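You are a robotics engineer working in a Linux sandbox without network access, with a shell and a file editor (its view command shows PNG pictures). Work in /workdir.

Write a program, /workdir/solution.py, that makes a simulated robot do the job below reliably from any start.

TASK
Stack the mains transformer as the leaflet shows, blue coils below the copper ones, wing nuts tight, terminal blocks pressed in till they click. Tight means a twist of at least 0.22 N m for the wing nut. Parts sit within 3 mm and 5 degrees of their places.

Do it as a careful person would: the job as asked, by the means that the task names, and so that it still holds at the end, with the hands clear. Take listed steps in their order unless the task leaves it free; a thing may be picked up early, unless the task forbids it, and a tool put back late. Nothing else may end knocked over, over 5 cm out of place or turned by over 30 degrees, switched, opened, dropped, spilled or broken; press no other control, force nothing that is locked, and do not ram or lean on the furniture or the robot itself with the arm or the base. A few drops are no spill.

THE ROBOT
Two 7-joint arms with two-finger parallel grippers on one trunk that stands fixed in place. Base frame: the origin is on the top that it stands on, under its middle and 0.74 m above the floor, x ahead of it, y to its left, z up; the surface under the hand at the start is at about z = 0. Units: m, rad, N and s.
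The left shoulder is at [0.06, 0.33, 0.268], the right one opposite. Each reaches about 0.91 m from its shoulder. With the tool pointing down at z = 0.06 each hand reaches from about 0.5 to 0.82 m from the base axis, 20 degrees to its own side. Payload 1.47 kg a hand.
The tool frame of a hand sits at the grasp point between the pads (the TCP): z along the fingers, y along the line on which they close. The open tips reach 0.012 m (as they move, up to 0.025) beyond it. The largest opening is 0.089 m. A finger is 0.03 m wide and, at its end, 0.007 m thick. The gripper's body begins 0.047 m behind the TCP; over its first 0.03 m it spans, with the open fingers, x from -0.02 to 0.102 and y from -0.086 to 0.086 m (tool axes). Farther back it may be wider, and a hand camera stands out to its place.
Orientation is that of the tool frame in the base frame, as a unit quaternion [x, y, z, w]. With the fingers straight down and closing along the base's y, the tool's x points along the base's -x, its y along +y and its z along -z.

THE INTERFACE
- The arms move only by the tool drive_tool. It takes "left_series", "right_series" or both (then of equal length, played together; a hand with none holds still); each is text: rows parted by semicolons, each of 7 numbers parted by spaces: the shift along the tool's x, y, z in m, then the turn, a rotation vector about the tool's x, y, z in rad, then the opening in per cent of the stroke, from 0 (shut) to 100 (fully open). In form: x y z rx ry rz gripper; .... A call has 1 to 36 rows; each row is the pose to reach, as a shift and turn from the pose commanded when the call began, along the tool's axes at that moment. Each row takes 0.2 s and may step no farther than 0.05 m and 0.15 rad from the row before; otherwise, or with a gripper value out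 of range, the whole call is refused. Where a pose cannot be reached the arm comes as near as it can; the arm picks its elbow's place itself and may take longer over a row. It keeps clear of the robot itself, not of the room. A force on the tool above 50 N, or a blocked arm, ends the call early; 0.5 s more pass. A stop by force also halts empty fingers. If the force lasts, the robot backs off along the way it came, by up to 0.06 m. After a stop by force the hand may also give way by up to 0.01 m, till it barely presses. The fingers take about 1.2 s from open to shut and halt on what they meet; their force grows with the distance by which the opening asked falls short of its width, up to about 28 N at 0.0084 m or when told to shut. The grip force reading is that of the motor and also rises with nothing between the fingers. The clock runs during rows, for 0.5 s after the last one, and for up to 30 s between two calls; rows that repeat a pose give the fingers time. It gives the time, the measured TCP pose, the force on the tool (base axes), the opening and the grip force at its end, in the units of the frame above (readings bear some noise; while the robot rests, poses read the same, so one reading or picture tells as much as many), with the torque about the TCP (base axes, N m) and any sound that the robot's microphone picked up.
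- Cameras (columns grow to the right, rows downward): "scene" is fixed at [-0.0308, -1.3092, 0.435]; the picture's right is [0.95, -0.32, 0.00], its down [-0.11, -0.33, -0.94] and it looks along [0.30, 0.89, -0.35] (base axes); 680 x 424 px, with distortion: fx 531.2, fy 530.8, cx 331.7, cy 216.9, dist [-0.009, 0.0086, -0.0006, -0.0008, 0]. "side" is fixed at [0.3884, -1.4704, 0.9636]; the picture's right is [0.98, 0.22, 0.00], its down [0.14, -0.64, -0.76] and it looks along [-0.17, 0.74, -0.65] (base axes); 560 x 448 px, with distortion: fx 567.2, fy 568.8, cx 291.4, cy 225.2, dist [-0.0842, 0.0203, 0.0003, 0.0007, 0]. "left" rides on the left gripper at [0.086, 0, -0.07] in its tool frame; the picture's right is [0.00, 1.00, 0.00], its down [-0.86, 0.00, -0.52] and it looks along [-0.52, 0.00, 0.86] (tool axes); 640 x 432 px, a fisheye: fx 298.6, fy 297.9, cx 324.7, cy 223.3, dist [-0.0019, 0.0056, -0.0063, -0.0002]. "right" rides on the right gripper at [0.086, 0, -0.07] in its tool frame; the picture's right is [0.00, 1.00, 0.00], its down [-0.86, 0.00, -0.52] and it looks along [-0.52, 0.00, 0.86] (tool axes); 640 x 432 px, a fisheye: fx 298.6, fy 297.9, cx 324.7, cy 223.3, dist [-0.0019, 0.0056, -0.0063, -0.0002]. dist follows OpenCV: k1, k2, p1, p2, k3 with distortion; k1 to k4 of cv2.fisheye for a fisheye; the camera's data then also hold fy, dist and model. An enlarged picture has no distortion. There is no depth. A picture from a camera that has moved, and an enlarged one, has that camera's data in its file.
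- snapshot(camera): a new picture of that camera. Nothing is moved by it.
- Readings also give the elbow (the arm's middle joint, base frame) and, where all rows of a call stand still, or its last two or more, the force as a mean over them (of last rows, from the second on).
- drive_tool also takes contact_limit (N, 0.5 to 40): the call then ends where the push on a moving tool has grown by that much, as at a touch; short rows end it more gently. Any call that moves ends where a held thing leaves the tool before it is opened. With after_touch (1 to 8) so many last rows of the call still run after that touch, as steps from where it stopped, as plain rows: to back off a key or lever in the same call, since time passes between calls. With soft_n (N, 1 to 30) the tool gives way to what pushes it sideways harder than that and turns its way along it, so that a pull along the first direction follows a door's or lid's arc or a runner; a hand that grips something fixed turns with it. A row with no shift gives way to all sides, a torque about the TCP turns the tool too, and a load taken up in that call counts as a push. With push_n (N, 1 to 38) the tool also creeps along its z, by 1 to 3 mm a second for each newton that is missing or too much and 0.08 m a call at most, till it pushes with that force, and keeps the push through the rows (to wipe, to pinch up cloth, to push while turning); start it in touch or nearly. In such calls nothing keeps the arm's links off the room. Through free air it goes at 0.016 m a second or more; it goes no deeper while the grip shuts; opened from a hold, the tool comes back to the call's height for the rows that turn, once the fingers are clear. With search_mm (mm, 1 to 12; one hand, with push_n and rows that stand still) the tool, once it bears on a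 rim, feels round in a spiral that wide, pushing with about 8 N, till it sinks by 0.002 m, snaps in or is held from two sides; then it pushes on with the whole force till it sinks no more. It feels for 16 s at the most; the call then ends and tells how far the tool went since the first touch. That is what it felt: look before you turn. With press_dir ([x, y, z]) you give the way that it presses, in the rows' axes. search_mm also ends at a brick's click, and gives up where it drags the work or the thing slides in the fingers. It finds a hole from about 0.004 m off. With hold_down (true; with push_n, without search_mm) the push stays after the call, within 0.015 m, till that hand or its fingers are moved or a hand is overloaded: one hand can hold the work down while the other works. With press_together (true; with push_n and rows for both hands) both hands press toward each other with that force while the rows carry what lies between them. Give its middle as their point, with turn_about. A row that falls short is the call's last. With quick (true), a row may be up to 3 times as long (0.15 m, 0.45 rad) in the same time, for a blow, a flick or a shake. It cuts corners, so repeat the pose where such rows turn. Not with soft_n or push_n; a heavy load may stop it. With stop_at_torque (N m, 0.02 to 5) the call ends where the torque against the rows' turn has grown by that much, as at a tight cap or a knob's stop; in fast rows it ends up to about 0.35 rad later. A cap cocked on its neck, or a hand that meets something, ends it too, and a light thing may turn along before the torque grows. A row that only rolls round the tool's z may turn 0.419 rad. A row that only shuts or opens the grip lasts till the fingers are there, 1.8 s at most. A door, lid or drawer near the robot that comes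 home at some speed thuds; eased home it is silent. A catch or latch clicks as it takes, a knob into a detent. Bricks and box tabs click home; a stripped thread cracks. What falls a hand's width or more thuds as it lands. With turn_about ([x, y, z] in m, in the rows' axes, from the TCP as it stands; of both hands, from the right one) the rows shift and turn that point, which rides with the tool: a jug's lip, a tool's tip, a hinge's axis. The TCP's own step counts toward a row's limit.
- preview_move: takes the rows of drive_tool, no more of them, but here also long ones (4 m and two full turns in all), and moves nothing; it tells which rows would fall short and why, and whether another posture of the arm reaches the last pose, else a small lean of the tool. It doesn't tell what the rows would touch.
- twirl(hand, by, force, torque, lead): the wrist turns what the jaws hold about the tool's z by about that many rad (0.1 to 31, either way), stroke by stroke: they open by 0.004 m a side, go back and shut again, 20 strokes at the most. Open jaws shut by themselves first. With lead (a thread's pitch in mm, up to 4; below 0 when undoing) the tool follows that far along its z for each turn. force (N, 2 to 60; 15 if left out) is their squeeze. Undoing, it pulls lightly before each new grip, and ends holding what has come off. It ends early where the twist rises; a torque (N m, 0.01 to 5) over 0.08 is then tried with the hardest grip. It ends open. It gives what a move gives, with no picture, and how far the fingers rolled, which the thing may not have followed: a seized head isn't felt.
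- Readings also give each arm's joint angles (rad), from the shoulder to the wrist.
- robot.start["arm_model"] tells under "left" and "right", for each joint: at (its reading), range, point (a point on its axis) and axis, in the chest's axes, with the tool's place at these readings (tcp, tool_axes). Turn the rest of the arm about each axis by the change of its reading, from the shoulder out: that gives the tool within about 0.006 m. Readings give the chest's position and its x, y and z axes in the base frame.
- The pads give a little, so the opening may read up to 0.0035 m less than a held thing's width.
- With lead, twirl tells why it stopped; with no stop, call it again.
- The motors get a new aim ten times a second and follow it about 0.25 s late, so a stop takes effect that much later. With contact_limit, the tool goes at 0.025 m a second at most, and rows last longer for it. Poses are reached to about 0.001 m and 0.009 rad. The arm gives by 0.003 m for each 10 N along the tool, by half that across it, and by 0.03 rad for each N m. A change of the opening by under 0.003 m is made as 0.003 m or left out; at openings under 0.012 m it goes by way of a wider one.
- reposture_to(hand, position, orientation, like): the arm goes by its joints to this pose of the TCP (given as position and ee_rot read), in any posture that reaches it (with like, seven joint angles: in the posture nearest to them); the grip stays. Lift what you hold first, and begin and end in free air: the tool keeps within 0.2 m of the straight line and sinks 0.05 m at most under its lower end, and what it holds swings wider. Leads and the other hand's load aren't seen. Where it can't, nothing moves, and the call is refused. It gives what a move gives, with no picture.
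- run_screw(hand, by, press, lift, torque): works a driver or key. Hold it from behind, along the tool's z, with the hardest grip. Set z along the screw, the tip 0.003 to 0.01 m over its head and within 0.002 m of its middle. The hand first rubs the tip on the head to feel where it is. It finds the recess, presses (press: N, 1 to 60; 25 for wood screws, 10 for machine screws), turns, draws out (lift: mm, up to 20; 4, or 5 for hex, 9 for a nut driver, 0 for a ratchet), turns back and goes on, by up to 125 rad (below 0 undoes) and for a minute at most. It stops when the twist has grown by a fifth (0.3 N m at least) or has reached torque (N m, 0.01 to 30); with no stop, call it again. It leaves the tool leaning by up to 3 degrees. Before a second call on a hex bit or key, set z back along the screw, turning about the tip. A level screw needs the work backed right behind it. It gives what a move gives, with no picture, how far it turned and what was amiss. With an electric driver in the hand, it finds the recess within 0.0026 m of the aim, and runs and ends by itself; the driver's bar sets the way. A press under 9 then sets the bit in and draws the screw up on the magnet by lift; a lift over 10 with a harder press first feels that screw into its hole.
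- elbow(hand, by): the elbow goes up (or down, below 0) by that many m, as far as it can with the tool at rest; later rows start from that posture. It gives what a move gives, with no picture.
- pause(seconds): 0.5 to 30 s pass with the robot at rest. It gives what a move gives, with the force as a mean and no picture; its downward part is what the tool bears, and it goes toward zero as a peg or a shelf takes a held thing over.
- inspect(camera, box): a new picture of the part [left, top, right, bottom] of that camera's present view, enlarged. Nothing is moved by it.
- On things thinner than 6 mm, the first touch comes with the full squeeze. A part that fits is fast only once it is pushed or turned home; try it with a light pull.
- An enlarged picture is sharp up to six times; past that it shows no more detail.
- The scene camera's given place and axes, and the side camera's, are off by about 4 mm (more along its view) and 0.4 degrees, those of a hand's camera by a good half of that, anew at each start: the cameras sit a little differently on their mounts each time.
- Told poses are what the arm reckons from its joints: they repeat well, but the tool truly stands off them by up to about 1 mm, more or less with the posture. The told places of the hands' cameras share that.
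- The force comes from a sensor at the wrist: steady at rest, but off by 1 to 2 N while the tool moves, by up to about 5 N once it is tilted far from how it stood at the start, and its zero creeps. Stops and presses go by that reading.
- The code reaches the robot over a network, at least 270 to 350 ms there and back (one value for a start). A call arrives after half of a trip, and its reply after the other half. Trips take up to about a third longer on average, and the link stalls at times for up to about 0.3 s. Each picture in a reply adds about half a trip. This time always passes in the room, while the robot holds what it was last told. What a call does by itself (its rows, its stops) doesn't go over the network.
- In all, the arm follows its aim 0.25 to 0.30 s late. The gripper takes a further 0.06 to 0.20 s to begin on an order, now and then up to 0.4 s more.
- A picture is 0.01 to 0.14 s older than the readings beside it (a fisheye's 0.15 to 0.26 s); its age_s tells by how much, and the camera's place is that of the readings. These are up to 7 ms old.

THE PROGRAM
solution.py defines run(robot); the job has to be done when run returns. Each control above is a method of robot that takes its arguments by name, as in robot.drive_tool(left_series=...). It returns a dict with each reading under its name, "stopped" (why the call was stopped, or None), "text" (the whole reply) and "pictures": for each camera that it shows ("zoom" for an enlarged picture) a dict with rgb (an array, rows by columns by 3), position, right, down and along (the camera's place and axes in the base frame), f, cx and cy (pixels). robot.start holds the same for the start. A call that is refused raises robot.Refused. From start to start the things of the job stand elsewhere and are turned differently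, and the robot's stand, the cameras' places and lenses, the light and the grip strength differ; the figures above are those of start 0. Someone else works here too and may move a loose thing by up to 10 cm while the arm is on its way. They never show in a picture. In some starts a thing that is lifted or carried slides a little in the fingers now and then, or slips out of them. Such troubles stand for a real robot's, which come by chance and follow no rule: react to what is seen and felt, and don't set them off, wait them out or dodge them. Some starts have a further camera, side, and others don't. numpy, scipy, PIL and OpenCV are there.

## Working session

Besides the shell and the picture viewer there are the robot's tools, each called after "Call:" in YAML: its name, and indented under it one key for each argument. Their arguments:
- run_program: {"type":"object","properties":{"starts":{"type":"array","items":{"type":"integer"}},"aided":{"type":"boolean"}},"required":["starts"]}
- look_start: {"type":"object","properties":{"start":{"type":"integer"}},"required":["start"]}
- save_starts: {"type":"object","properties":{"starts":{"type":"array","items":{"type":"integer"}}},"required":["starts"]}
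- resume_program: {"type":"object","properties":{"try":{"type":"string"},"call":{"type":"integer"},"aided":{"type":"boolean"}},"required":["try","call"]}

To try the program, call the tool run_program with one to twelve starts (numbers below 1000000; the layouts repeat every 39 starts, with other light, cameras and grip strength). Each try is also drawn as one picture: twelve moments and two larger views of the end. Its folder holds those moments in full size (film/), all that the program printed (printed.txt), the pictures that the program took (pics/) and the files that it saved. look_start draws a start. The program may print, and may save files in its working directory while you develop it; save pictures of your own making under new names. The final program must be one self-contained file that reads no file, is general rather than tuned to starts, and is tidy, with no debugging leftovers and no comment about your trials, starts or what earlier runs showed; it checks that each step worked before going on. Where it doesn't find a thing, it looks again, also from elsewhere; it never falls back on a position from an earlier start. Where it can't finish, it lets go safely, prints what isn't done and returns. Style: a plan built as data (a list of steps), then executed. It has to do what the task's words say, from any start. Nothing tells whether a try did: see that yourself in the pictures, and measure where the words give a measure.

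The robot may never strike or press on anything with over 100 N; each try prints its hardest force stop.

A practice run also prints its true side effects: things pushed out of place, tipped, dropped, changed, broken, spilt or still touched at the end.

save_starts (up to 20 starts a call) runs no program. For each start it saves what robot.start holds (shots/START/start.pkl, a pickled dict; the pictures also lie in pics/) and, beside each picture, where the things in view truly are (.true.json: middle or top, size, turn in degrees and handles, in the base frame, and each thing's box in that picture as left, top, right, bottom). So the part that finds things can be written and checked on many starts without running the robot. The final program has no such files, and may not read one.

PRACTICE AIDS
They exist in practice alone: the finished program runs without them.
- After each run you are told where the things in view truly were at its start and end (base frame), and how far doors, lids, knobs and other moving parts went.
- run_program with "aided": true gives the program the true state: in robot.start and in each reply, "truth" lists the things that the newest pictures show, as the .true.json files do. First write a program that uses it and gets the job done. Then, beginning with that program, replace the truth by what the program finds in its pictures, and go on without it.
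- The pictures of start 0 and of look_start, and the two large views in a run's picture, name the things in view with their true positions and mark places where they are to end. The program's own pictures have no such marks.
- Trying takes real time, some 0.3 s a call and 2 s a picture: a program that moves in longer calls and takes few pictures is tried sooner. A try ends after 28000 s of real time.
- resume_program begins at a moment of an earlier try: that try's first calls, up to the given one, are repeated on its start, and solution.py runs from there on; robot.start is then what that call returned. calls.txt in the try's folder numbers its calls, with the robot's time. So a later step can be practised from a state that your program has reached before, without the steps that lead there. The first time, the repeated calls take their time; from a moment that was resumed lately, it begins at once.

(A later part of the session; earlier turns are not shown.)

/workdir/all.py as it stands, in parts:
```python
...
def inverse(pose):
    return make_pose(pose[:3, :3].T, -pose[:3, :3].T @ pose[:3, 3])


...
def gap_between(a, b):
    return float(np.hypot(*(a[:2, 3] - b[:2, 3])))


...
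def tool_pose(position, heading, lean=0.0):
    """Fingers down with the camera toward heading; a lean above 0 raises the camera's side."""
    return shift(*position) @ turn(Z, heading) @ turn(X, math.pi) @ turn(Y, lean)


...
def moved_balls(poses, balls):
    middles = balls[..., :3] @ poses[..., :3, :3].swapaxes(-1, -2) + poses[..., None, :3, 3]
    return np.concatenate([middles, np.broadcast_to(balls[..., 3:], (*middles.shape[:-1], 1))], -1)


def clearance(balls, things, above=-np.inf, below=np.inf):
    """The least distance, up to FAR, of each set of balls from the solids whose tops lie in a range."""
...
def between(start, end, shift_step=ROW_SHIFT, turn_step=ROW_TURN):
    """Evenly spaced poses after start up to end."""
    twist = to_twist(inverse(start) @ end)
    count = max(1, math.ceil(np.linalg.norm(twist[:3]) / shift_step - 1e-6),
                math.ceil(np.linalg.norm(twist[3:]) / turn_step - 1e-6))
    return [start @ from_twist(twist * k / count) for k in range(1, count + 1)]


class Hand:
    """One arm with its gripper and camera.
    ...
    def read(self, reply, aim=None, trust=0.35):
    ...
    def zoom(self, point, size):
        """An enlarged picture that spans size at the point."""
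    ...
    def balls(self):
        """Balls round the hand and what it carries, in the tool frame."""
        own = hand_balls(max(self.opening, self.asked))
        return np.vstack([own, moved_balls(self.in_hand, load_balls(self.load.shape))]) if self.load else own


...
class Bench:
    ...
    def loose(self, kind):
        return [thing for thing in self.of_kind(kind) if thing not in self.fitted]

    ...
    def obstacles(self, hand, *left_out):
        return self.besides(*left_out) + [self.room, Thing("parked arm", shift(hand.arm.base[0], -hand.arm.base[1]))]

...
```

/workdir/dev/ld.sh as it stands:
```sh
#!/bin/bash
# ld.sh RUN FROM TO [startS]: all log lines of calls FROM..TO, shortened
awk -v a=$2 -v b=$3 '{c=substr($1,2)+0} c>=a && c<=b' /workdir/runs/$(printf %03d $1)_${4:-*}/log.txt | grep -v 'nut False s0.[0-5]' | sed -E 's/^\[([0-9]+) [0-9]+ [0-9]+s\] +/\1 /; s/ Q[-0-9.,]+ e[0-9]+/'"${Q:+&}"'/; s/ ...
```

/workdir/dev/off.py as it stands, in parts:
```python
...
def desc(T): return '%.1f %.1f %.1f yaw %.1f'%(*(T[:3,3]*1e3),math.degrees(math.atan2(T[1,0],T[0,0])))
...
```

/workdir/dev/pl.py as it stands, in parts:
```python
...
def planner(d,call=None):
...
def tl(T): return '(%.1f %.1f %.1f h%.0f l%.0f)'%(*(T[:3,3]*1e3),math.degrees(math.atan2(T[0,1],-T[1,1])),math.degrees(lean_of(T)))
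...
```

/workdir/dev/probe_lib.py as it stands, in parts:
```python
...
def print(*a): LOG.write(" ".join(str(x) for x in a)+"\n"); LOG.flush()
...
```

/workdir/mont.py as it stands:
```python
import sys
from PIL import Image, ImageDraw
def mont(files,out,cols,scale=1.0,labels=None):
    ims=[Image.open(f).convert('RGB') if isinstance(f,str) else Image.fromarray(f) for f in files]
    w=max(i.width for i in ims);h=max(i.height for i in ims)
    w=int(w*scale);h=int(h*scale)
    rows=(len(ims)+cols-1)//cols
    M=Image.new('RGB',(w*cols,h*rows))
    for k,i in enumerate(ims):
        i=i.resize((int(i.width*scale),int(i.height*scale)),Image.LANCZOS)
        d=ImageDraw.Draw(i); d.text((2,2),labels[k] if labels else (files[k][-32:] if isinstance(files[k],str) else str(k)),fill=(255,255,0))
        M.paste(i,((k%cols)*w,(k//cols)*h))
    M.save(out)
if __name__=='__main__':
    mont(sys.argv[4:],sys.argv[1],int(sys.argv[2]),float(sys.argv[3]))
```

View /workdir/runs/039_start13/film.png

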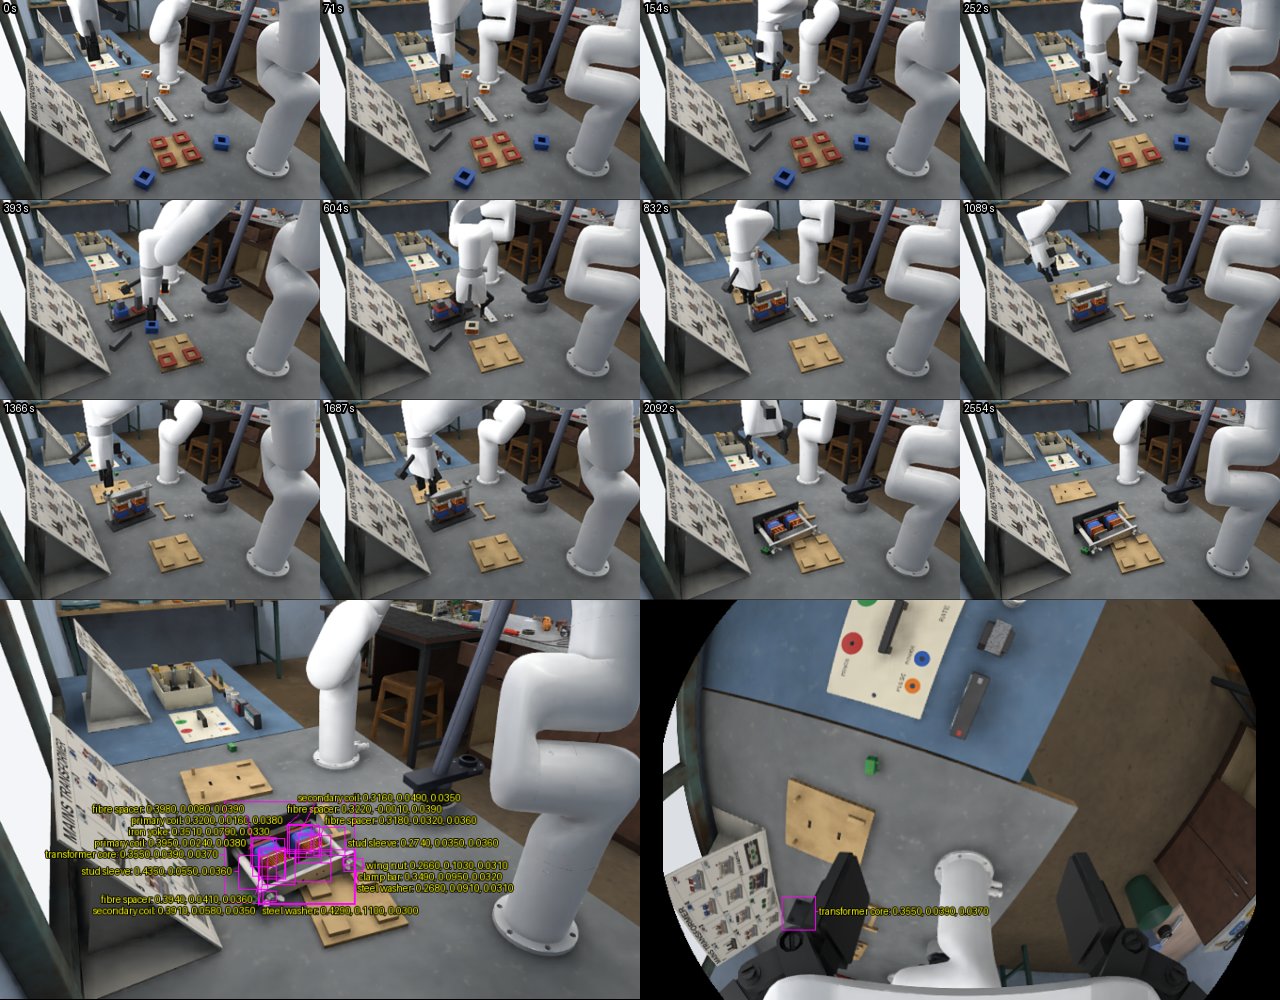

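```bash
cd /workdir && ls runs/039_start13/pics | sed -n '1,3p'; ls runs/039_start13/pics | grep png | awk -F_ '$1>=795' | head -40 | tr '\n' ' '; cat dev/hooks.py; sed -n 855,860p runs/039_start13/calls.txt | cut -c1-1500
```

```text
000_left.json
000_left.png
000_right.json
1005_zoom.png 1008_zoom.png 1011_zoom.png 1014_zoom.png 1017_zoom.png 1024_zoom.png 1027_zoom.png 1030_zoom.png 1033_zoom.png 1036_zoom.png 1045_zoom.png 1048_zoom.png 1051_zoom.png 1054_zoom.png 1058_zoom.png 1061_zoom.png 1064_zoom.png 1067_zoom.png 1070_zoom.png 1073_zoom.png 1076_zoom.png 1079_zoom.png 804_zoom.png 808_zoom.png 815_zoom.png 825_zoom.png 829_zoom.png 835_zoom.png 839_zoom.png 842_zoom.png 850_zoom.png 857_zoom.png 864_zoom.png 867_zoom.png 870_zoom.png 882_zoom.png 885_zoom.png 888_zoom.png 891_zoom.png 898_zoom.png # ---- dev hooks
import time as _time, pickle as _pickle, traceback as _tb, os as _os
_LOG=open('log.txt','w'); _T0=_time.time(); _ST={'calls':0,'clock':0,'n':0,'truth':None}
np.set_printoptions(suppress=True,precision=2,linewidth=200)
_os.makedirs('v',exist_ok=True)
def log(*a):
    _LOG.write('[%d %.0f %.0fs] '%(_ST['calls'],_ST['clock'],_time.time()-_T0)+' '.join(str(x) for x in a)+'\n');_LOG.flush()
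def _d(T):
    return '(%.1f %.1f %.1f y%.1f t%.1f)'%(*(T[:3,3]*1e3),math.degrees(math.atan2(T[1,0],T[0,0])),math.degrees(math.acos(min(1,np.abs(T[2,:3]).max()))))
def _tool(T):
    return '(%.1f %.1f %.1f h%.0f l%.0f)'%(*(T[:3,3]*1e3),math.degrees(math.atan2(T[0,1],-T[1,1])),math.degrees(lean_of(T)))
class _Robot:
    def __init__(s,r): s._r=r; s.start=r.start; s.Refused=r.Refused
    def __getattr__(s,n):
        f=getattr(s._r,n)
        def g(**k):
            _ST['calls']+=1
            try: r=f(**k)
            except s._r.Refused as e:
                log('REFUSED',n,e);raise
            _ST['clock']=r.get('clock',_ST['clock'])
            if 'truth' in r and r['truth']: _ST['truth']=r['truth']
            if n=='preview_move':
                if 'fall short' in r['text']: log('  preview:',r['text'][:40]+' ... '+r['text'][-170:].replace('\n',' '))
            elif n not in('inspect','snapshot'):
                h=k.get('hand') or ('left' if 'left_series' in k else 'right')
                T=make_pose(Rotation.from_quat(r[h+'_ee_rot']).as_matrix(),r[h+'_position'])
                opt={a:b for a,b in k.items() if 'series' not in a and a not in('like','orientation','position')}
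                rows=k[h+'_series'].count(';')+1 if h+'_series' in k else ''
                ex={a:b for a,b in r.items() if a not in s.start and 'joints allow' not in a and a!='truth' and 'mean force' not in a and not a.startswith('stopped')}
                log('   .',n[:5],h[0],rows,opt or '',_tool(T),'op %.1f'%(r[h+'_opening']*1e3),'g%.0f'%r[h+'_gripper_force'],'F',r[h+'_ft_force'],'Tz',r[h+'_wrist_torque'][2],'Q'+','.join('%.1f'%q for q in r[h+'_joint angles'])+' e%.0f'%(r[h+'_elbow'][2]*100),(r['stopped'] or '').replace('the force on the tool changed by as much as was asked; the commanded pose now lies on the row','contact').replace(' hand)',')')[:110],ex or '')
            return r
        return g
def _wrap(cls,name,before=None,after=None):
    f=getattr(cls,name,None)
    if f is None: return
    def g(*a,**k):
        c=before(*a,**k) if before else None
        try: r=f(*a,**k)
        except Trouble as e:
            if not hasattr(e,'seen'): e.seen=1; log('TROUBLE in',name,':',e)
            raise
        if after: after(r,c,*a,**k)
        return r
    setattr(cls,name,g)
def _draw(pic,thing,pose,others):
    im=(255*(pic.image/255)**.8).astype(np.uint8).copy()
    e=pic.visible_edges(thing.shape,pose,others)
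    for u in pic.project(to_world(pose,e[:,:3])): cv2.circle(im,(int(u[0]*16),int(u[1]*16)),20,(255,0,255),-1,cv2.LINE_AA,4)
    return im
def _keep(pic):
    ok,jpg=cv2.imencode('.jpg',pic.data['rgb'],[1,95])
    return dict({k:v for k,v in pic.data.items() if k!='rgb'},jpg=jpg,tool=pic.tool,opening=pic.opening,mount=pic.hand.mount_error,in_hand=pic.hand.in_hand)
def _measured(r,c,w,thing,pictures,*a,**k):
    _ST['n']+=1;n=_ST['n'];others=w.bench.besides(thing)
    D=thing.pose[:3,3]-c[:3,3]
    log('  measure#%d'%n,thing.kind,r,'s%.2f'%thing.score,_d(thing.pose),'moved',D*1e3,'%.1fdeg'%math.degrees(angle_between(c,thing.pose)))
    _pickle.dump(dict(kind=thing.kind,before=c,after=thing.pose,args=a,kw=k,pics=[_keep(p) for p in pictures],others=[(t.kind,t.pose) for t in others],load=[i for i,t in enumerate(others) if t is pictures[0].hand.load]),open('v/%03d.pkl'%n,'wb'))
_wrap(Worker,'measure',lambda w,t,*a,**k:t.pose,_measured)
_fit_load=fit_load
def fit_load(shape,gripped,picture,others):
    pose,score,slid=r=_fit_load(shape,gripped,picture,others);_ST['n']+=1;n=_ST['n'];kind=picture.hand.load.kind;t=picture.tool
    log('  LOAD#%d'%n,kind,'SLID' if slid else 'held','s%.2f'%score,(pose-gripped)[:3,3]@t[:3,:3]*1e3,np.degrees(to_twist(inverse(t)@pose@inverse(gripped)@t)[3:]))
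    _pickle.dump(dict(kind=kind,before=gripped,after=pose,pics=[_keep(picture)],others=[(t.kind,t.pose) for t in others]),open('v/%03d.pkl'%n,'wb'))
    return r
_wrap(Planner,'first_leg',lambda *a:_time.time(),lambda r,c,p,t,s:log('LEG',t.kind,_d(t.pose),r.hand.name,'w%.0f'%(r.grip.width*1e3),_tool(t.pose@r.grip.tool),'->',_tool(r.seat.place@r.grip.tool),'last' if r.last else 'stop','%.1fs'%(_time.time()-c)))
_wrap(Worker,'calibrate',lambda w,h:h.calibrated,lambda r,c,w,h:c or log('CALIBRATED',h.name,h.calibrated,to_twist(h.mount_error)*1e3))
_wrap(Bench,'find',None,lambda r,c,b,kind,*a,**k:log('FIND',kind,['%s %.2f'%(_d(t.pose),t.score) for t in r]))
for _n in('take','put','travel','swing','align','fit','straighten','seek','plug','screw','deliver','measure_holder','withdraw','tighten','run_down','measure_nut'):
    _wrap(Worker,_n,lambda *a,_n=_n,**k:log(' >',_n) if _n in('put','straighten','seek','plug','screw','withdraw','tighten') else None)
def _near_truth(thing):
    ts=[t for t in (_ST['truth'] or []) if isinstance(t,dict) and 'centre' in t]
    t=min(ts,key=lambda t:np.linalg.norm(np.array(t['centre'])-thing.pose[:3,3]),default=None)
    return t and (t['name'],t['centre'])
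def _located(r,c,b,kind,guess,pictures):
    _ST['n']+=1;n=_ST['n']
    log('LOCATE#%d'%n,kind,'guess',_d(guess),'->',_d(r.pose),'slant %.0f s%.2f'%(math.degrees(slant_of(r.shape,r.pose)),r.score),len(pictures),'views %.0fs'%(_time.time()-c),_near_truth(r))
    _pickle.dump(dict(kind=kind,before=guess,after=r.pose,pics=[_keep(p) for p in pictures],others=[(t.kind,t.pose) for t in b.things]),open('v/%03d.pkl'%n,'wb'))
_wrap(Bench,'locate',lambda *a:_time.time(),_located)
def _searching(b,kind,near,pictures):
    _ST['n']+=1;n=_ST['n'];log('SEARCH#%d'%n,kind,near[:3,3]*1e3,len(pictures),'views')
    _pickle.dump(dict(kind=kind,before=near,after=near,pics=[_keep(p) for p in pictures],others=[(t.kind,t.pose) for t in b.things]),open('v/%03d.pkl'%n,'wb'))
_wrap(Bench,'guesses',_searching,lambda r,*a:log('  GUESSES',['%.0f %.0f %.0f s%.2f'%(*t.pose[:3,3]*1e3,t.score) for t in r[:4]]))
_wrap(Planner,'retreat',None,lambda r,*a:log('RETREAT',len(r)))
_W={}
_wrap(Worker,'__init__',None,lambda r,c,w,*a:_W.update(w=w))
def _save_state(*a,**k):
    w=_W['w'];b=w.bench
    _pickle.dump(dict(things=[(t.kind,t.pose,(b.fitted[t].pose,b.fitted[t].holder.kind) if t in b.fitted else False,{k:v for k,v in vars(t).items() if k not in('kind','pose')}) for t in b.things],area=b.area,room=b.room.pose,mount={n:(h.mount_error,h.calibrated) for n,h in w.hands.items()},parked=[h.name for h in w.parked],start={k:v for k,v in w.robot.start.items() if k in('arm_model','chest axes','chest position')},hands={n:(h.aim,h.asked) for n,h in w.hands.items()}),open('v/state%04d.pkl'%_ST['calls'],'wb'))
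_wrap(Planner,'first_leg',_save_state)
def _restore(w,blob):
    import base64
    st=_pickle.loads(base64.b64decode(blob));b=w.bench;b.things=[]
    for k,p,f,x in st['things']:
        t=Thing(k,p);vars(t).update(x);b.things.append(t)
        if f:b.fitted[t]=f
    for t,f in b.fitted.items(): b.fitted[t]=Seat(shift(z=t.level),b.things[1]) if f is True else Seat(f[0],b.of_kind(f[1])[0])
    b.area=st['area'];b.room.pose=st['room']
    for n,(m,c) in st['mount'].items(): w.hands[n].mount_error,w.hands[n].calibrated=m,c
    w.parked={w.hands[n] for n in st['parked']}
    for n,(a,o) in st.get('hands',{}).items(): w.hands[n].aim,w.hands[n].asked=a,o
_run=run
_RESUME=None
def run(robot):
    robot=_Robot(robot)
    if _RESUME:
        import base64
        blob,step,call=_RESUME; st=_pickle.loads(base64.b64decode(blob)); _ST['calls']=call
        print('resumed with',sorted(k for k in robot.start if 'left' not in k and 'right' not in k),list(robot.start['pictures']))
        robot.start=dict(robot.start); 
        for k,v in st.get('start',{}).items(): robot.start.setdefault(k,v)
        robot.start['pictures']=dict(robot.start.get('pictures') or {})
        for n in('left','right'):
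            if n not in robot.start['pictures']: robot.start['pictures'][n]=robot.snapshot(camera=n)['pictures'][n]
        PLAN[:]=[('restore',lambda w:_restore(w,blob))]+PLAN[1+step+(step>16):]
    try: _run(robot)
    except Exception:
        log(_tb.format_exc());print(_tb.format_exc()[-300:])
    _save_state();log('END')
855 1955.8 s drive_tool
856 1957.1 s drive_tool
857 1957.7 s preview_move
858 1961.9 s drive_tool
859 1962.3 s inspect
860 1964.5 s drive_tool
```

```bash
cd /workdir && ls runs/039_start13/pics | grep png | sort -n | awk -F_ '$1>=850' | head -30 | tr '\n' ' '; python3 - <<'E'
import cv2,numpy as np,glob
fs=sorted(glob.glob('runs/039_start13/pics/*zoom.png'),key=lambda f:int(f.split('/')[-1].split('_')[0]))
fs=[f for f in fs if 864<=int(f.split('/')[-1].split('_')[0])<=945][:16]
ims=[]
for f in fs:
    im=cv2.resize(cv2.imread(f),(300,300));cv2.putText(im,f.split('/')[-1][:4],(5,20),0,.7,(0,255,255),2);ims.append(im)
while len(ims)%4: ims.append(ims[0]*0)
cv2.imwrite('pics/m1.png',np.vstack([np.hstack(ims[i:i+4]) for i in range(0,len(ims),4)]))
E
```

```text
850_zoom.png 857_zoom.png 864_zoom.png 867_zoom.png 870_zoom.png 882_zoom.png 885_zoom.png 888_zoom.png 891_zoom.png 898_zoom.png 901_zoom.png 905_zoom.png 909_zoom.png 912_zoom.png 920_zoom.png 929_zoom.png 936_zoom.png 939_zoom.png 942_zoom.png 945_zoom.png 948_zoom.png 951_zoom.png 954_zoom.png 957_zoom.png 960_zoom.png 964_zoom.png 967_zoom.png 970_zoom.png 975_zoom.png 978_zoom.png 
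```

View /workdir/pics/m1.png

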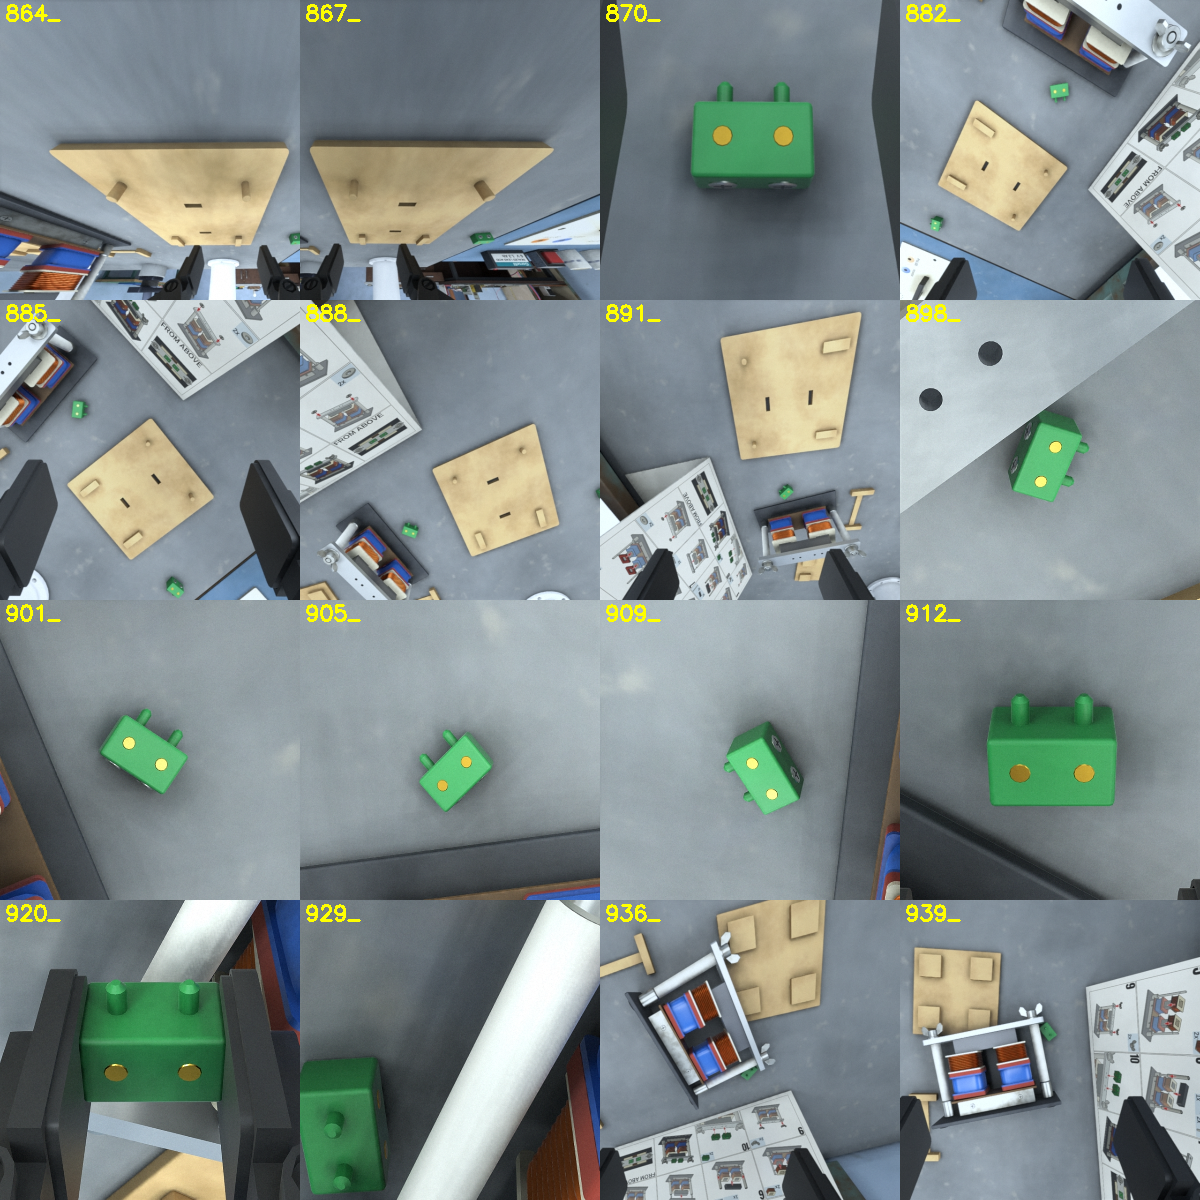

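```bash
cd /workdir && cat dev/off.py; cat dev/pl.py; cat dev/t30.py; ls runs/039_start13/v | grep state | tail -4
```

```text
import sys,pickle,time;sys.path+=['/workdir','/workdir/dev']
import glob
src=''.join(open(f).read() for f in sorted(glob.glob('/workdir/src/*.py')))
exec(compile(src,'/workdir/all.py','exec')); open('/workdir/all.py','w').write(src)
from mont import mont
np.set_printoptions(suppress=True,precision=2,linewidth=200)
class FH:
    mount_error=np.eye(4);load=None
def load(f,hand=None):
    h=hand or FH();out=[]
    for d in pickle.load(open(f,'rb')):
        h.pose=make_pose(d['R'],d['p']);h.opening=d['opening']
        if 'mount' in d: h.mount_error=d['mount']
        p=Picture(d,h);p.tag=d['tag'];out.append(p)
    return out
def draw(pic,things,others=(),k=1,gam=.8,crop=None):
    im=cv2.resize((255*(pic.image/255)**gam).astype(np.uint8),None,fx=k,fy=k,interpolation=cv2.INTER_CUBIC)
    for t in things:
        e=pic.visible_edges(t.shape,t.pose,[o for o in others if o is not t])
        for u in (pic.project(to_world(t.pose,e[:,:3]))+.5)*k-.5: cv2.circle(im,(int(u[0]*16),int(u[1]*16)),16,(255,0,255),-1,cv2.LINE_AA,4)
    return im
NAMES={'transformer core':'core','iron yoke':'yoke','clamp bar':'bar','fibre spacer':'spacer','primary coil':'blue coil','secondary coil':'copper coil','stud sleeve':'sleeve','steel washer':'washer','wing nut':'nut'}
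def desc(T): return '%.1f %.1f %.1f yaw %.1f'%(*(T[:3,3]*1e3),math.degrees(math.atan2(T[1,0],T[0,0])))
import json
from PIL import Image
MOUNT=make_pose(np.stack([[0,1,0],[-0.8572,0,-0.515],[-0.515,0,0.8572]],1),(0.086,0,-0.07))
def runpic(d,n,hand=None,opening=0.0887,mount=None):
    f=glob.glob(f'/workdir/runs/{d}/pics/{n:03d}_*.json')[0];j=json.load(open(f));j['rgb']=np.array(Image.open(f[:-4]+'png').convert('RGB'))
    h=hand or FH();h.opening=opening
    R=Rotation.from_matrix(np.stack([j['right'],j['down'],j['along']],1)).as_matrix()
    h.pose=make_pose(R,j['position'])@inverse(MOUNT if mount is None else mount)
    return Picture(j,h)
def state(d,call=None):
    f=sorted(glob.glob(f'/workdir/runs/{d}/v/state*.pkl'))[0] if call is None else f'/workdir/runs/{d}/v/state{call:04d}.pkl'
    st=pickle.load(open(f,'rb'));return [Thing(k,p) for k,p,*_ in st['things']],st
exec(open('/workdir/dev/off.py').read())
class OH:
    def __init__(s,name,start):
        s.name=name;s.arm=Arm(start["arm_model"][name], make_pose(np.transpose(start["chest axes"]), start["chest position"]));s.calibrated=True;s.load=None
def planner(d,call=None):
    f=sorted(glob.glob(f'/workdir/runs/{d}/v/state*.pkl'))[-1] if call is None else f'/workdir/runs/{d}/v/state{call:04d}.pkl'
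    st=pickle.load(open(f,'rb'));b=Bench();b.things=[]
    for k,p,f,x in st['things']:
        t=Thing(k,p);b.things.append(t)
        if f:b.fitted[t]=f
    for t,f in b.fitted.items(): b.fitted[t]=Seat(f[0],b.of_kind(f[1])[0])
    b.area=st['area'];b.room.pose=st['room']
    return Planner(b,[OH(n,st['start']) for n in('right','left')]),st
def tl(T): return '(%.1f %.1f %.1f h%.0f l%.0f)'%(*(T[:3,3]*1e3),math.degrees(math.atan2(T[0,1],-T[1,1])),math.degrees(lean_of(T)))
def why(p,hand,thing,pose,g,placing=False,rise=0):
    tool=pose@g.tool;j,c=hand.arm.solve(tool[None]);out=[tl(tool),'ik %.1f'%c[0],'up %.1f'%hand.arm.solve(raised(tool,.07)[None])[1][0],np.round(j[0],1)]
    for nm,balls in(('hand',moved_balls(tool,hand_balls(g.width+.012))),('link',hand.arm.link_balls(j)[0])):
        r=[(o.kind,round(1e3*min(clearance(balls+np.r_[0,0,h,0],[o]) for h in(0,.035,.07)))) for o in p.bench.obstacles(hand,thing)]
        out+=[nm,[x for x in r if x[1]<3]]
    return out
exec(open('/workdir/dev/pl.py').read())
def go(d,call,kind,near,x,z,rise,leans=LEANS):
    p,st=planner(d,call);core=p.bench.of_kind('core')[0]
    t=min(p.bench.loose(kind),key=lambda t:np.hypot(*(t.pose[:2,3]-near)));t0=time.time()
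    try:
        l=p.first_leg(t,Seat(shift(x*MM,0,z*MM),core,rise*MM,leans));print(d,kind,desc(t.pose),l.hand.name,tl(l.start),tl(l.end),l.last,l.grip.width,l.grip.rough,'%.1f'%l.grip.cost,'%.0fs'%(time.time()-t0))
    except Trouble as e: print(d,kind,e,'%.0fs'%(time.time()-t0))
go('037_start13',554,'sleeve',(.473,.071),81,80,117)
go('037_start15',532,'nut',(.205,-.38),81,156.3,4.2,(LEANS[0],QUARTER))
go('037_start15',532,'nut',(.227,-.28),81,156.3,4.2,(LEANS[0],QUARTER))
go('037_start4',None,'copper coil',(.079,-.228),38,88,29)
state0780.pkl
state0798.pkl
state0848.pkl
state1015.pkl
```

```bash
cd /workdir && cat > dev/t41.py <<'E'
exec(open('/workdir/dev/pl.py').read())
p,st=planner('039_start13',848)
h=Hand.__new__(Hand);h.name='left';h.arm=p.hands[1].arm
h.pose=h.aim=tool_pose((.3874,-.154,.0661),math.radians(-49));h.opening=.028;h.asked=.016;h.joints=np.array([0.7,0.6,0.3,1.7,-0.2,0.8,0.3])
t=min(p.bench.loose('terminal'),key=lambda t:gap_between(t.pose,h.pose));h.load=t;h.in_hand=inverse(tool_pose((.3874,-.154,.0265),math.radians(-49)))@t.pose
h.would_reach=lambda poses:True
end=tool_pose((.4392,.059,.062),math.radians(-60))
path=p.path(h,end)
rows=[row for a,b in zip([h.aim,*path],path) for row in between(a,b)]
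for r in rows: print(tl(r),'%.0f'%(1e3*clearance(moved_balls(r,h.balls()),p.bench.obstacles(h,t))))
print([ (t.kind,desc(t.pose)) for t in p.bench.things if t.kind in('core','bar','nut')])
E
python3 dev/t41.py
```

```text
(387.4 -154.0 102.7 h-49 l0) 24
(387.4 -154.0 139.2 h-49 l0) 29
(370.9 -115.7 139.2 h-50 l0) -4
(354.4 -77.4 139.2 h-50 l0) -17
(338.0 -39.1 139.2 h-51 l0) 8
(330.2 -11.5 139.2 h-51 l-0) 29
(322.4 16.1 139.2 h-52 l-0) 30
(318.8 35.2 119.2 h-53 l-0) 30
(315.3 54.4 99.2 h-54 l-0) 30
(316.8 79.5 99.2 h-55 l0) 30
(328.9 93.1 99.2 h-57 l-0) 30
(355.6 95.1 99.2 h-58 l0) 30
(383.5 83.1 99.2 h-59 l0) 30
(411.3 71.0 99.2 h-59 l0) 30
(439.2 59.0 99.2 h-60 l0) 30
(439.2 59.0 62.0 h-60 l-0) 16
[('core', '369.1 -81.4 -0.4 yaw 7.3'), ('bar', '369.8 -81.1 130.6 yaw 7.2'), ('nut', '452.1 -73.3 150.4 yaw 1.7'), ('nut', '290.7 -92.8 149.9 yaw -5.0')]
```

```bash
cd /workdir && cat dev/sub.py; cat dev/nutgrips.py; python3 dev/nutgrips.py 37 | cut -c1-210
```

```text
def sub(f,a,b,n=1):
    f=f if '/' in f else __import__('glob').glob(f'/workdir/src/{f}*.py')[0]
    s=open(f).read(); assert a in s,(f,a); open(f,'w').write(s.replace(a,b,n))
def cut(f,a,z,b):
    "replace from the start of a up to (not including) z"
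    f=f if '/' in f else __import__('glob').glob(f'/workdir/src/{f}*.py')[0]
    s=open(f).read(); i=s.index(a); j=s.index(z,i+1) if z else len(s); open(f,'w').write(s[:i]+b+s[j:])
import glob,re,sys
for f in sorted(glob.glob('/workdir/runs/0*/log.txt')):
    run=f.split('/')[3]
    if int(run[:3])<int(sys.argv[1]): continue
    L=open(f).read().split('\n')
    idx=[i for i,l in enumerate(L) if '] LEG ' in l]+[len(L)]
    for a,b in zip(idx,idx[1:]):
        m=re.search(r'LEG nut \(\S+ \S+ (\S+) y\S+ t(\S+)\) (\w)\w+ w(\d+) \(\S+ \S+ (\S+) h\S+ l(\S+)\) -> .* l(\S+)\) (\w+)',L[a])
        if not m: continue
        ops=[];res='ok';z=None;t0=None
        for l in L[a:b]:
            x=re.search(r'\[\d+ (\d+) .*\. drive.* \(\S+ \S+ (\S+) h.* op (\S+) g(\d+)',l)
            if x and (ops or int(x.group(4))>8 and float(x.group(3))<float(m.group(4))+3):
                if ops and float(x.group(3))>42: break
                t0=t0 or int(x.group(1));z=z or x.group(2);ops.append(x.group(3));t=int(x.group(1))-t0
            if 'TROUBLE' in l: res=l.split(':')[-1].replace('the ','')[:22];break
        if 'differ' in res or 'not where' in res: continue
        print(run[1:].replace('_start','.').ljust(6),'z%s t%-4s %s w%s z%s l%s>%s'%(m.group(1),m.group(2),m.group(3),m.group(4),m.group(5),m.group(6),m.group(7)),m.group(8)[0],z,'%ds'%t if ops else '',' '.join(ops[:2]+['..']+ops[2:][-2:]),res)
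37.10  z8.0 t0.0  r w39 z28.2 l-15>75 l None  ..  right arm finds no wa
37.10  z8.0 t0.0  r w39 z28.2 l-15>75 l None  ..  right arm finds no wa
37.10  z8.0 t0.0  r w39 z28.2 l-15>75 l 28.1 19s 38.7 38.7 .. 38.7 38.7 ok
37.10  z8.0 t0.0  r w39 z27.3 l0>-0 s 27.7 10s 38.7 38.7 .. 38.7 38.7 ok
37.10  z8.0 t18.3 r w38 z25.1 l-0>90 l 24.8 16s 38.1 38.1 .. 37.1 37.1 ok
37.11  z8.0 t0.0  r w39 z28.2 l-15>-15 s 28.2 14s 38.7 38.7 .. 38.7 38.7 ok
37.11  z8.0 t18.3 l w38 z25.1 l-0>90 l 24.5 17s 38.1 37.8 .. 37.8 37.8 ok
37.11  z8.0 t0.0  r w39 z27.3 l-0>90 l None  ..  right arm finds no wa
37.11  z8.0 t0.0  r w39 z27.3 l-0>90 l None  ..  core is not seen wher
37.11  z8.0 t0.0  r w39 z27.3 l-0>90 l 27.6 20s 38.7 38.7 .. 38.7 38.7 ok
37.14  z8.0 t0.0  l w39 z28.2 l-15>75 l 28.5 14s 38.8 38.8 .. 38.8 38.8 ok
37.14  z8.0 t0.0  r w39 z28.2 l-15>75 l 28.2 16s 38.8 38.8 .. 38.8 38.8 ok
37.2   z8.0 t0.0  l w39 z28.2 l-15>-15 s 28.5 6s 38.9 38.9 .. 0.0  nut slipped from fing
37.9   z8.0 t0.0  r w39 z28.2 l-15>75 l 28.2 14s 38.9 38.4 .. 38.4 38.4  nut is not seen in fi
38.0   z8.0 t0.0  l w39 z28.2 l-15>75 l 28.3 26s 38.7 38.7 .. 38.7 38.7 ok
38.0   z8.0 t0.0  r w28 z25.8 l0>0 s 25.2 16s 19.5 19.5 .. 34.5 34.5 ok
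38.0   z8.0 t18.3 r w38 z25.1 l-0>90 l 24.6 22s 38.0 38.0 .. 38.0 38.0 ok
38.12  z18.0 t18.3 r w38 z35.1 l-0>90 l 34.0 13s 37.7 37.7 .. 37.7 37.7  nut stops short of it
38.12  z8.0 t0.0  r w39 z28.2 l-15>75 l 28.5 19s 38.9 38.9 .. 38.9 38.9 ok
38.13  z8.0 t0.0  l w39 z29.5 l30>30 s 29.5 20s 38.9 38.9 .. 38.9 38.9 ok
38.13  z8.0 t18.3 r w38 z25.2 l-0>90 l 25.0 16s 38.1 38.1 .. 38.1 38.1 ok
38.15  z18.0 t0.0  l w39 z38.2 l-15>-15 s None  ..  nut lies a little dif
38.15  z18.0 t18.3 l w38 z38.4 l-15>-15 s 37.1 0s 0.0 .. ok
38.17  z8.0 t0.0  r w39 z27.3 l0>-0 s 27.5 17s 38.9 38.9 .. 38.9 38.9 ok
38.17  z8.0 t18.3 l w38 z25.2 l-0>90 l 24.5 24s 38.0 38.0 .. 37.3 37.3 ok
38.17  z8.0 t0.0  r w39 z28.2 l-15>75 l 27.8 18s 38.9 38.9 .. 38.9 38.9 ok
38.2   z8.0 t0.0  l w39 z28.2 l-15>-15 s 28.9 18s 38.9 38.9 .. 38.9 38.9 ok
38.2   z8.0 t18.3 l w38 z25.2 l-0>90 l 24.5 15s 38.0 38.0 .. 37.6 37.6 ok
38.2   z8.0 t0.0  r w39 z28.2 l-15>75 l 28.9 20s 38.9 38.9 .. 38.9 38.9 ok
38.9   z8.0 t0.0  r w39 z28.2 l-15>75 l 27.9 20s 38.9 38.9 .. 38.9 38.9 ok
38.9   z8.0 t0.0  r w39 z28.2 l-15>75 l 28.2 24s 38.9 38.9 .. 38.9 38.9 ok
39.1   z8.0 t0.0  r w39 z27.3 l-0>90 l 27.6 15s 38.7 38.7 .. 38.7 38.7 ok
39.1   z8.0 t0.0  r w39 z29.5 l30>30 s 29.5 30s 38.7 38.7 .. 38.7 38.7 ok
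39.1   z8.0 t18.3 l w38 z28.4 l-15>75 l 28.1 9s 38.0 38.0 .. 25.5  nut slipped from fing
39.1   z8.0 t18.3 l w38 z25.1 l-0>90 l 32.1 0s 25.5 .. ok
39.1   z8.0 t18.3 r w38 z28.4 l-15>75 l None  ..  fingers met something
39.1   z8.0 t18.3 l w38 z25.2 l0>90 l 32.6 0s 25.5 .. ok
39.1   z8.0 t18.3 l w38 z25.2 l-0>-0 s 32.4 0s 25.5 .. ok
39.13  z18.0 t0.0  r w39 z38.2 l-15>75 l None  ..  nut lies a little dif
39.13  z18.0 t18.3 r w38 z35.2 l-0>90 l 34.5 17s 38.1 38.1 .. 37.7 37.7 ok
39.13  z8.0 t0.0  r w39 z28.4 l-15>-15 s 28.5 15s 38.9 38.9 .. 38.9 38.9 ok
39.13  z8.0 t18.3 r w38 z25.1 l-0>90 l 24.6 21s 38.1 38.1 .. 38.1 38.1 ok
39.15  z18.0 t0.0  l w39 z38.4 l-15>-15 s None  ..  nut lies a little dif
39.15  z18.0 t18.3 l w38 z38.4 l-15>-15 s None  ..  fingers did not close
39.16  z8.0 t0.0  l w39 z28.2 l-15>75 l 27.7 21s 38.7 38.7 .. 38.7 38.7 ok
39.16  z8.0 t0.0  r w39 z29.7 l-30>60 l 28.6 20s 38.7 38.7 .. 38.7 38.7 ok
39.18  z18.0 t0.0  r w39 z37.3 l-0>90 l None  ..  nut lies a little dif
39.18  z18.0 t18.3 r w38 z35.1 l-0>90 l 35.0 17s 38.1 38.1 .. 37.5 37.5 ok
39.18  z8.0 t0.0  r w30 z35.1 l-30>-30 s 35.7 17s 11.1 11.1 .. 36.3 36.3 ok
39.18  z8.0 t18.3 l w22 z30.4 l-30>-30 s 29.5 13s 15.6 15.6 .. 28.5 28.5 ok
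39.18  z8.0 t18.3 l w16 z30.5 l-30>-30 s 29.4 15s 15.6 15.6 .. 21.9 39.9 ok
39.18  z8.0 t18.3 l w16 z30.5 l-30>-30 s 29.3 14s 15.6 15.6 .. 21.9 39.9 ok
39.18  z8.0 t18.3 l w16 z30.5 l-30>-30 s 29.5 13s 15.6 15.6 .. 22.5 40.5 ok
39.18  z8.0 t18.3 l w16 z30.5 l-30>-30 s 29.4 12s 15.6 15.6 .. 21.9 39.9  nut did not get to it
39.19  z8.0 t0.0  r w39 z29.7 l-30>60 l 28.3 18s 38.7 38.7 .. 38.7 38.7 ok
39.19  z8.0 t0.0  r w39 z29.5 l30>30 s 29.9 20s 38.7 38.7 .. 38.4 38.4 ok
39.19  z8.0 t18.3 r w38 z25.1 l-0>90 l 25.0 1s 37.5 26.1 ..  nut slipped from fing
39.19  z10.5 t0.0  r w38 z34.9 l-0>-0 l 34.6 14s 37.5 37.5 .. 37.5 25.5  nut slipped from fing
39.4   z8.0 t0.0  l w39 z28.4 l-15>-15 s 28.2 16s 38.7 38.7 .. 38.7 38.7 ok
39.4   z8.0 t18.3 r w38 z28.4 l-15>75 l None  ..  fingers did not close
39.4   z8.0 t18.3 l w38 z28.4 l-15>75 l None  ..  nut lies a little dif
39.4   z8.0 t18.3 l w38 z25.2 l0>90 l 24.7 14s 38.0 38.0 .. 37.5 37.5 ok
39.4   z8.0 t0.0  r w39 z28.2 l-15>75 l 28.3 5s 38.7 38.7 .. 26.7  nut slipped from fing
39.4   z7.0 t32.0 r w39 z25.5 l-2>30 s 25.5 14s 38.7 38.7 .. 38.7 38.7 ok
39.4   z8.0 t18.3 r w38 z25.1 l-0>90 l 24.7 17s 38.0 38.0 .. 37.5 37.5 ok
39.5   z8.0 t0.0  r w39 z28.9 l45>45 s 29.2 17s 38.9 38.9 .. 38.9 38.9 ok
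39.5   z8.0 t0.0  l w39 z28.2 l-15>75 l None  ..  nut lies a little dif
39.5   z8.0 t18.3 r w38 z25.1 l0>90 l None  ..  fingers did not close
39.5   z10.5 t0.0  l w38 z34.9 l-0>0 l 35.0 1s 37.6 26.0 ..  nut slipped from fing
39.5   z8.0 t18.3 r w38 z25.1 l0>90 l 24.6 7s 37.9 37.9 .. 25.2  nut slipped from fing
39.7   z8.0 t0.0  r w39 z28.2 l-15>75 l 28.6 19s 38.9 38.9 .. 38.9 38.9 ok
39.7   z8.0 t0.0  r w39 z27.3 l-0>-0 s 27.6 14s 38.9 38.9 .. 38.9 38.9 ok
39.7   z8.0 t18.3 l w38 z25.1 l-0>90 l 24.2 14s 38.1 38.1 .. 37.7 37.7 ok
39.8   z8.0 t0.0  l w39 z28.2 l-15>75 l 28.5 20s 38.9 38.9 .. 38.9 38.9 ok
39.8   z8.0 t0.0  r w39 z29.7 l-30>60 l 28.8 3s 38.9 38.9 .. 26.6  nut slipped from fing
39.8   z8.0 t18.3 r w18 z30.4 l-30>-30 s 31.2 14s 14.1 13.3 .. 24.1 24.1 ok
39.8   z8.0 t18.3 l w38 z25.2 l-0>90 l None  ..  fingers did not close
39.8   z10.5 t0.0  l w38 z34.9 l-0>-0 l 35.7 1s 37.7 25.5 ..  nut slipped from fing
39.8   z10.5 t0.0  l w38 z34.9 l-0>0 l 34.7 11s 38.1 38.1 .. 38.1 25.9  nut slipped from fing
```

```bash
cd /workdir && grep -n "LEG nut\|TROUBLE" runs/039_start1/log.txt | tail -18 | cut -c1-170; W=150 bash dev/ld.sh 39 700 745 start1 | grep -v "measure.*False" | head -50
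```

```text
401:[478 1012 893s] LEG nut (371.2 -555.1 8.0 y35.9 t0.0) right w39 (374.2 -559.1 27.3 h-54 l-0) -> (451.5 -128.7 161.0 h-71 l90) last 9.8s
508:[587 1242 1180s] LEG nut (162.9 -480.4 8.0 y-95.1 t0.0) right w39 (158.8 -480.0 29.5 h175 l30) -> (135.9 -92.9 29.5 h180 l30) stop 61.4s
533:[609 1331 1271s] LEG nut (139.2 -90.4 8.0 y-89.4 t18.3) left w38 (140.1 -90.3 28.4 h-179 l-15) -> (294.8 -184.6 155.5 h-58 l75) last 53.4s
551:[629 1407 1307s] TROUBLE in swing : the nut slipped from the fingers
579:[683 1583 1800s] LEG nut (182.9 -143.6 8.0 y-131.1 t18.3) left w38 (179.2 -140.3 25.1 h139 l-0) -> (312.3 -187.0 162.0 h-112 l90) last 90.6s
597:[702 1660 1832s] TROUBLE in take : the fingers did not close on the nut
598:[702 1660 1937s] LEG nut (182.8 -143.3 8.0 y-131.8 t18.3) right w38 (183.5 -144.0 28.4 h138 l-15) -> (317.8 -219.0 154.6 h128 l75) last 104.9s
613:[719 1730 1961s] TROUBLE in take : the fingers met something beside the nut
614:[719 1730 2056s] LEG nut (179.6 -146.8 8.0 y-129.8 t18.3) left w38 (175.8 -143.6 25.2 h140 l0) -> (312.3 -185.3 161.1 h-112 l90) last 94.5s
640:[745 1821 2085s] TROUBLE in take : the fingers did not close on the nut
641:[745 1821 2161s] LEG nut (180.0 -148.0 8.0 y-129.8 t18.3) left w38 (176.2 -144.8 25.2 h-40 l-0) -> (240.0 72.1 25.1 h-90 l-0) stop 75.6s
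652:[754 1871 2176s] TROUBLE in take : the fingers did not close on the nut
653:[754 1871 2176s] TROUBLE in fit : the nut did not get to its place
700 . l 2  (180.3 -142.0 32.1 h138 l-0) op 25.5 g11 F [0.2, 0.5, 2.7] Tz -0.03 stop 2 (left): the held thing left the tool; the commanded pose is now 
701 . l 2  (180.4 -141.6 31.4 h138 l-0) op 50.0 g0 F [0.1, -0.2, 0.0] Tz -0.03  
702 . l 3  (178.8 -139.8 94.8 h138 l-0) op 50.0 g0 F [0.3, -0.1, 0.1] Tz -0.02  
702 TROUBLE in take : the fingers did not close on the nut
702 LEG nut (182.8 -143.3 8.0 y-131.8 t18.3) right w38 (183.5 -144.0 28.4 h138 l-15) -> (317.8 -219.0 154.6 h128 l75) last 104.9s
704 . l 36  (302.9 596.4 328.1 h26 l0) op 50.0 g0 F [0.3, -0.3, -0.4] Tz -0.01  
705 . l 8  (183.1 646.7 360.1 h68 l0) op 50.0 g0 F [0.1, 0.0, 0.1] Tz -0.02  
707 . r 36  (404.5 -622.9 278.6 h80 l0) op 88.5 g0 F [0.6, -0.1, 0.5] Tz -0.01  
708 . r 20  (435.4 -295.9 199.3 h128 l75) op 88.5 g0 F [1.5, 1.3, 0.2] Tz 0.32  
711 . r 6  (363.5 -352.2 199.5 h128 l75) op 88.5 g0 F [1.6, 1.5, 0.3] Tz 0.35  
712 measure#112 core True s0.69 (382.2 -174.1 -0.2 y19.5 t0.0) moved [ 0.32  1.67 -0.24] 0.0deg
714 . r 33  (184.1 -143.9 98.8 h138 l-15) op 49.5 g0 F [0.3, -0.4, 0.6] Tz -0.01  
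715 measure#113 nut True s0.99 (179.6 -146.8 8.0 y-129.8 t18.3) moved [-3.18 -3.43  0.01] 1.9deg
716 . r 2  (180.7 -147.1 72.9 h140 l-15) op 49.5 g0 F [0.3, -0.1, 0.5] Tz -0.02  
717 . r 15 {'cl': 3} (180.4 -147.0 32.3 h140 l-15) op 49.5 g0 F [0.6, -0.2, 1.5] Tz -0.02  
718 . r 17 {'cl': 2} (180.4 -147.0 32.2 h140 l-15) op 49.5 g1 F [0.2, -0.3, 1.5] Tz -0.02 stop 4 (right)
719 . r 3  (180.2 -146.8 98.3 h140 l-15) op 49.5 g0 F [0.5, 0.0, 0.3] Tz -0.04  
719 TROUBLE in take : the fingers met something beside the nut
719 LEG nut (179.6 -146.8 8.0 y-129.8 t18.3) left w38 (175.8 -143.6 25.2 h140 l0) -> (312.3 -185.3 161.1 h-112 l90) last 94.5s
721 . r 36  (333.4 -477.2 294.8 h-5 l0) op 49.5 g0 F [0.4, 0.3, 0.5] Tz -0.01  
722 . r 18  (183.8 -646.8 360.9 h-69 l0) op 49.5 g0 F [0.7, 0.2, 0.3] Tz -0.01  
724 . l 36  (440.7 263.9 263.1 h-82 l29) op 50.0 g0 F [-0.3, -0.5, -0.4] Tz 0.0  
725 . l 12  (321.5 -38.6 206.8 h-112 l90) op 50.0 g0 F [-0.9, -0.9, -1.2] Tz 0.03  
727 . elbow l  {'hand': 'left', 'by': 0.2} (322.6 -38.3 207.8 h-112 l90) op 50.0 g0 F [-1.1, -0.8, -1.2] Tz 0.07  {'left hand out of reach, approached
729 . l 7  (406.9 -72.4 207.1 h-112 l90) op 50.0 g0 F [-0.9, -0.7, -1.0] Tz 0.05  
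730 measure#117 core True s0.55 (383.0 -173.6 0.3 y19.3 t0.1) moved [0.81 0.5  0.29] 0.2deg
731 . elbow l  {'hand': 'left', 'by': 0.2} (406.8 -72.8 206.4 h-112 l90) op 50.0 g0 F [-0.9, -0.8, -1.5] Tz 0.04  {'left hand out of reach, approached
732 preview: left hand would fall short: row 19, 20,  ... hort: row 19, 20, 21, 22, 23, 24, 25 (row 19: joint 1 at its end (1 is at the shoulder); sho
732 > straighten
733 . l 2  (406.5 -72.8 239.5 h-112 l90) op 50.0 g0 F [-0.9, -0.8, -1.2] Tz 0.04  
734 . l 5  (428.0 53.2 359.7 h-112 l90) op 50.0 g0 F [-1.1, -0.8, -1.0] Tz 0.06  
735 . repos l  {'hand': 'left'} (451.5 178.6 400.5 h-21 l0) op 50.0 g0 F [-0.1, -0.2, -0.2] Tz -0.02  
736 . repos l  {'hand': 'left'} (159.4 -78.0 400.1 h146 l-0) op 50.0 g0 F [-0.1, 0.0, 0.1] Tz -0.01  
738 . l 12  (175.2 -143.4 94.9 h140 l0) op 50.0 g0 F [0.1, 0.0, 0.2] Tz -0.02  
739 measure#118 nut True s0.98 (180.0 -148.0 8.0 y-129.8 t18.3) moved [ 0.39 -1.27  0.  ] 0.1deg
740 . l 2  (176.2 -144.8 70.1 h140 l-0) op 50.0 g0 F [0.0, 0.0, 0.2] Tz -0.02  
741 . l 15 {'cl': 3} (176.5 -145.4 29.0 h140 l-0) op 50.0 g0 F [-0.2, -0.1, 0.3] Tz -0.01  
742 . l 17 {'cl': 2} (176.5 -144.7 27.1 h140 l-0) op 50.0 g0 F [-0.1, 0.3, 0.7] Tz -0.01 stop 9 (left)
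743 . l 2  (177.0 -145.9 32.6 h140 l-0) op 25.5 g14 F [1.2, 1.9, 5.3] Tz -0.03 stop 2 (left): the held thing left the tool; the commanded pose is now 
744 . l 2  (177.1 -146.0 32.5 h140 l-0) op 49.5 g0 F [-0.1, 0.1, 0.1] Tz -0.03  
745 . l 3  (175.0 -145.6 93.1 h140 l-0) op 49.5 g0 F [-0.4, -0.1, 0.0] Tz -0.02  
745 TROUBLE in take : the fingers did not close on the nut
745 LEG nut (180.0 -148.0 8.0 y-129.8 t18.3) left w38 (176.2 -144.8 25.2 h-40 l-0) -> (240.0 72.1 25.1 h-90 l-0) stop 75.6s
```

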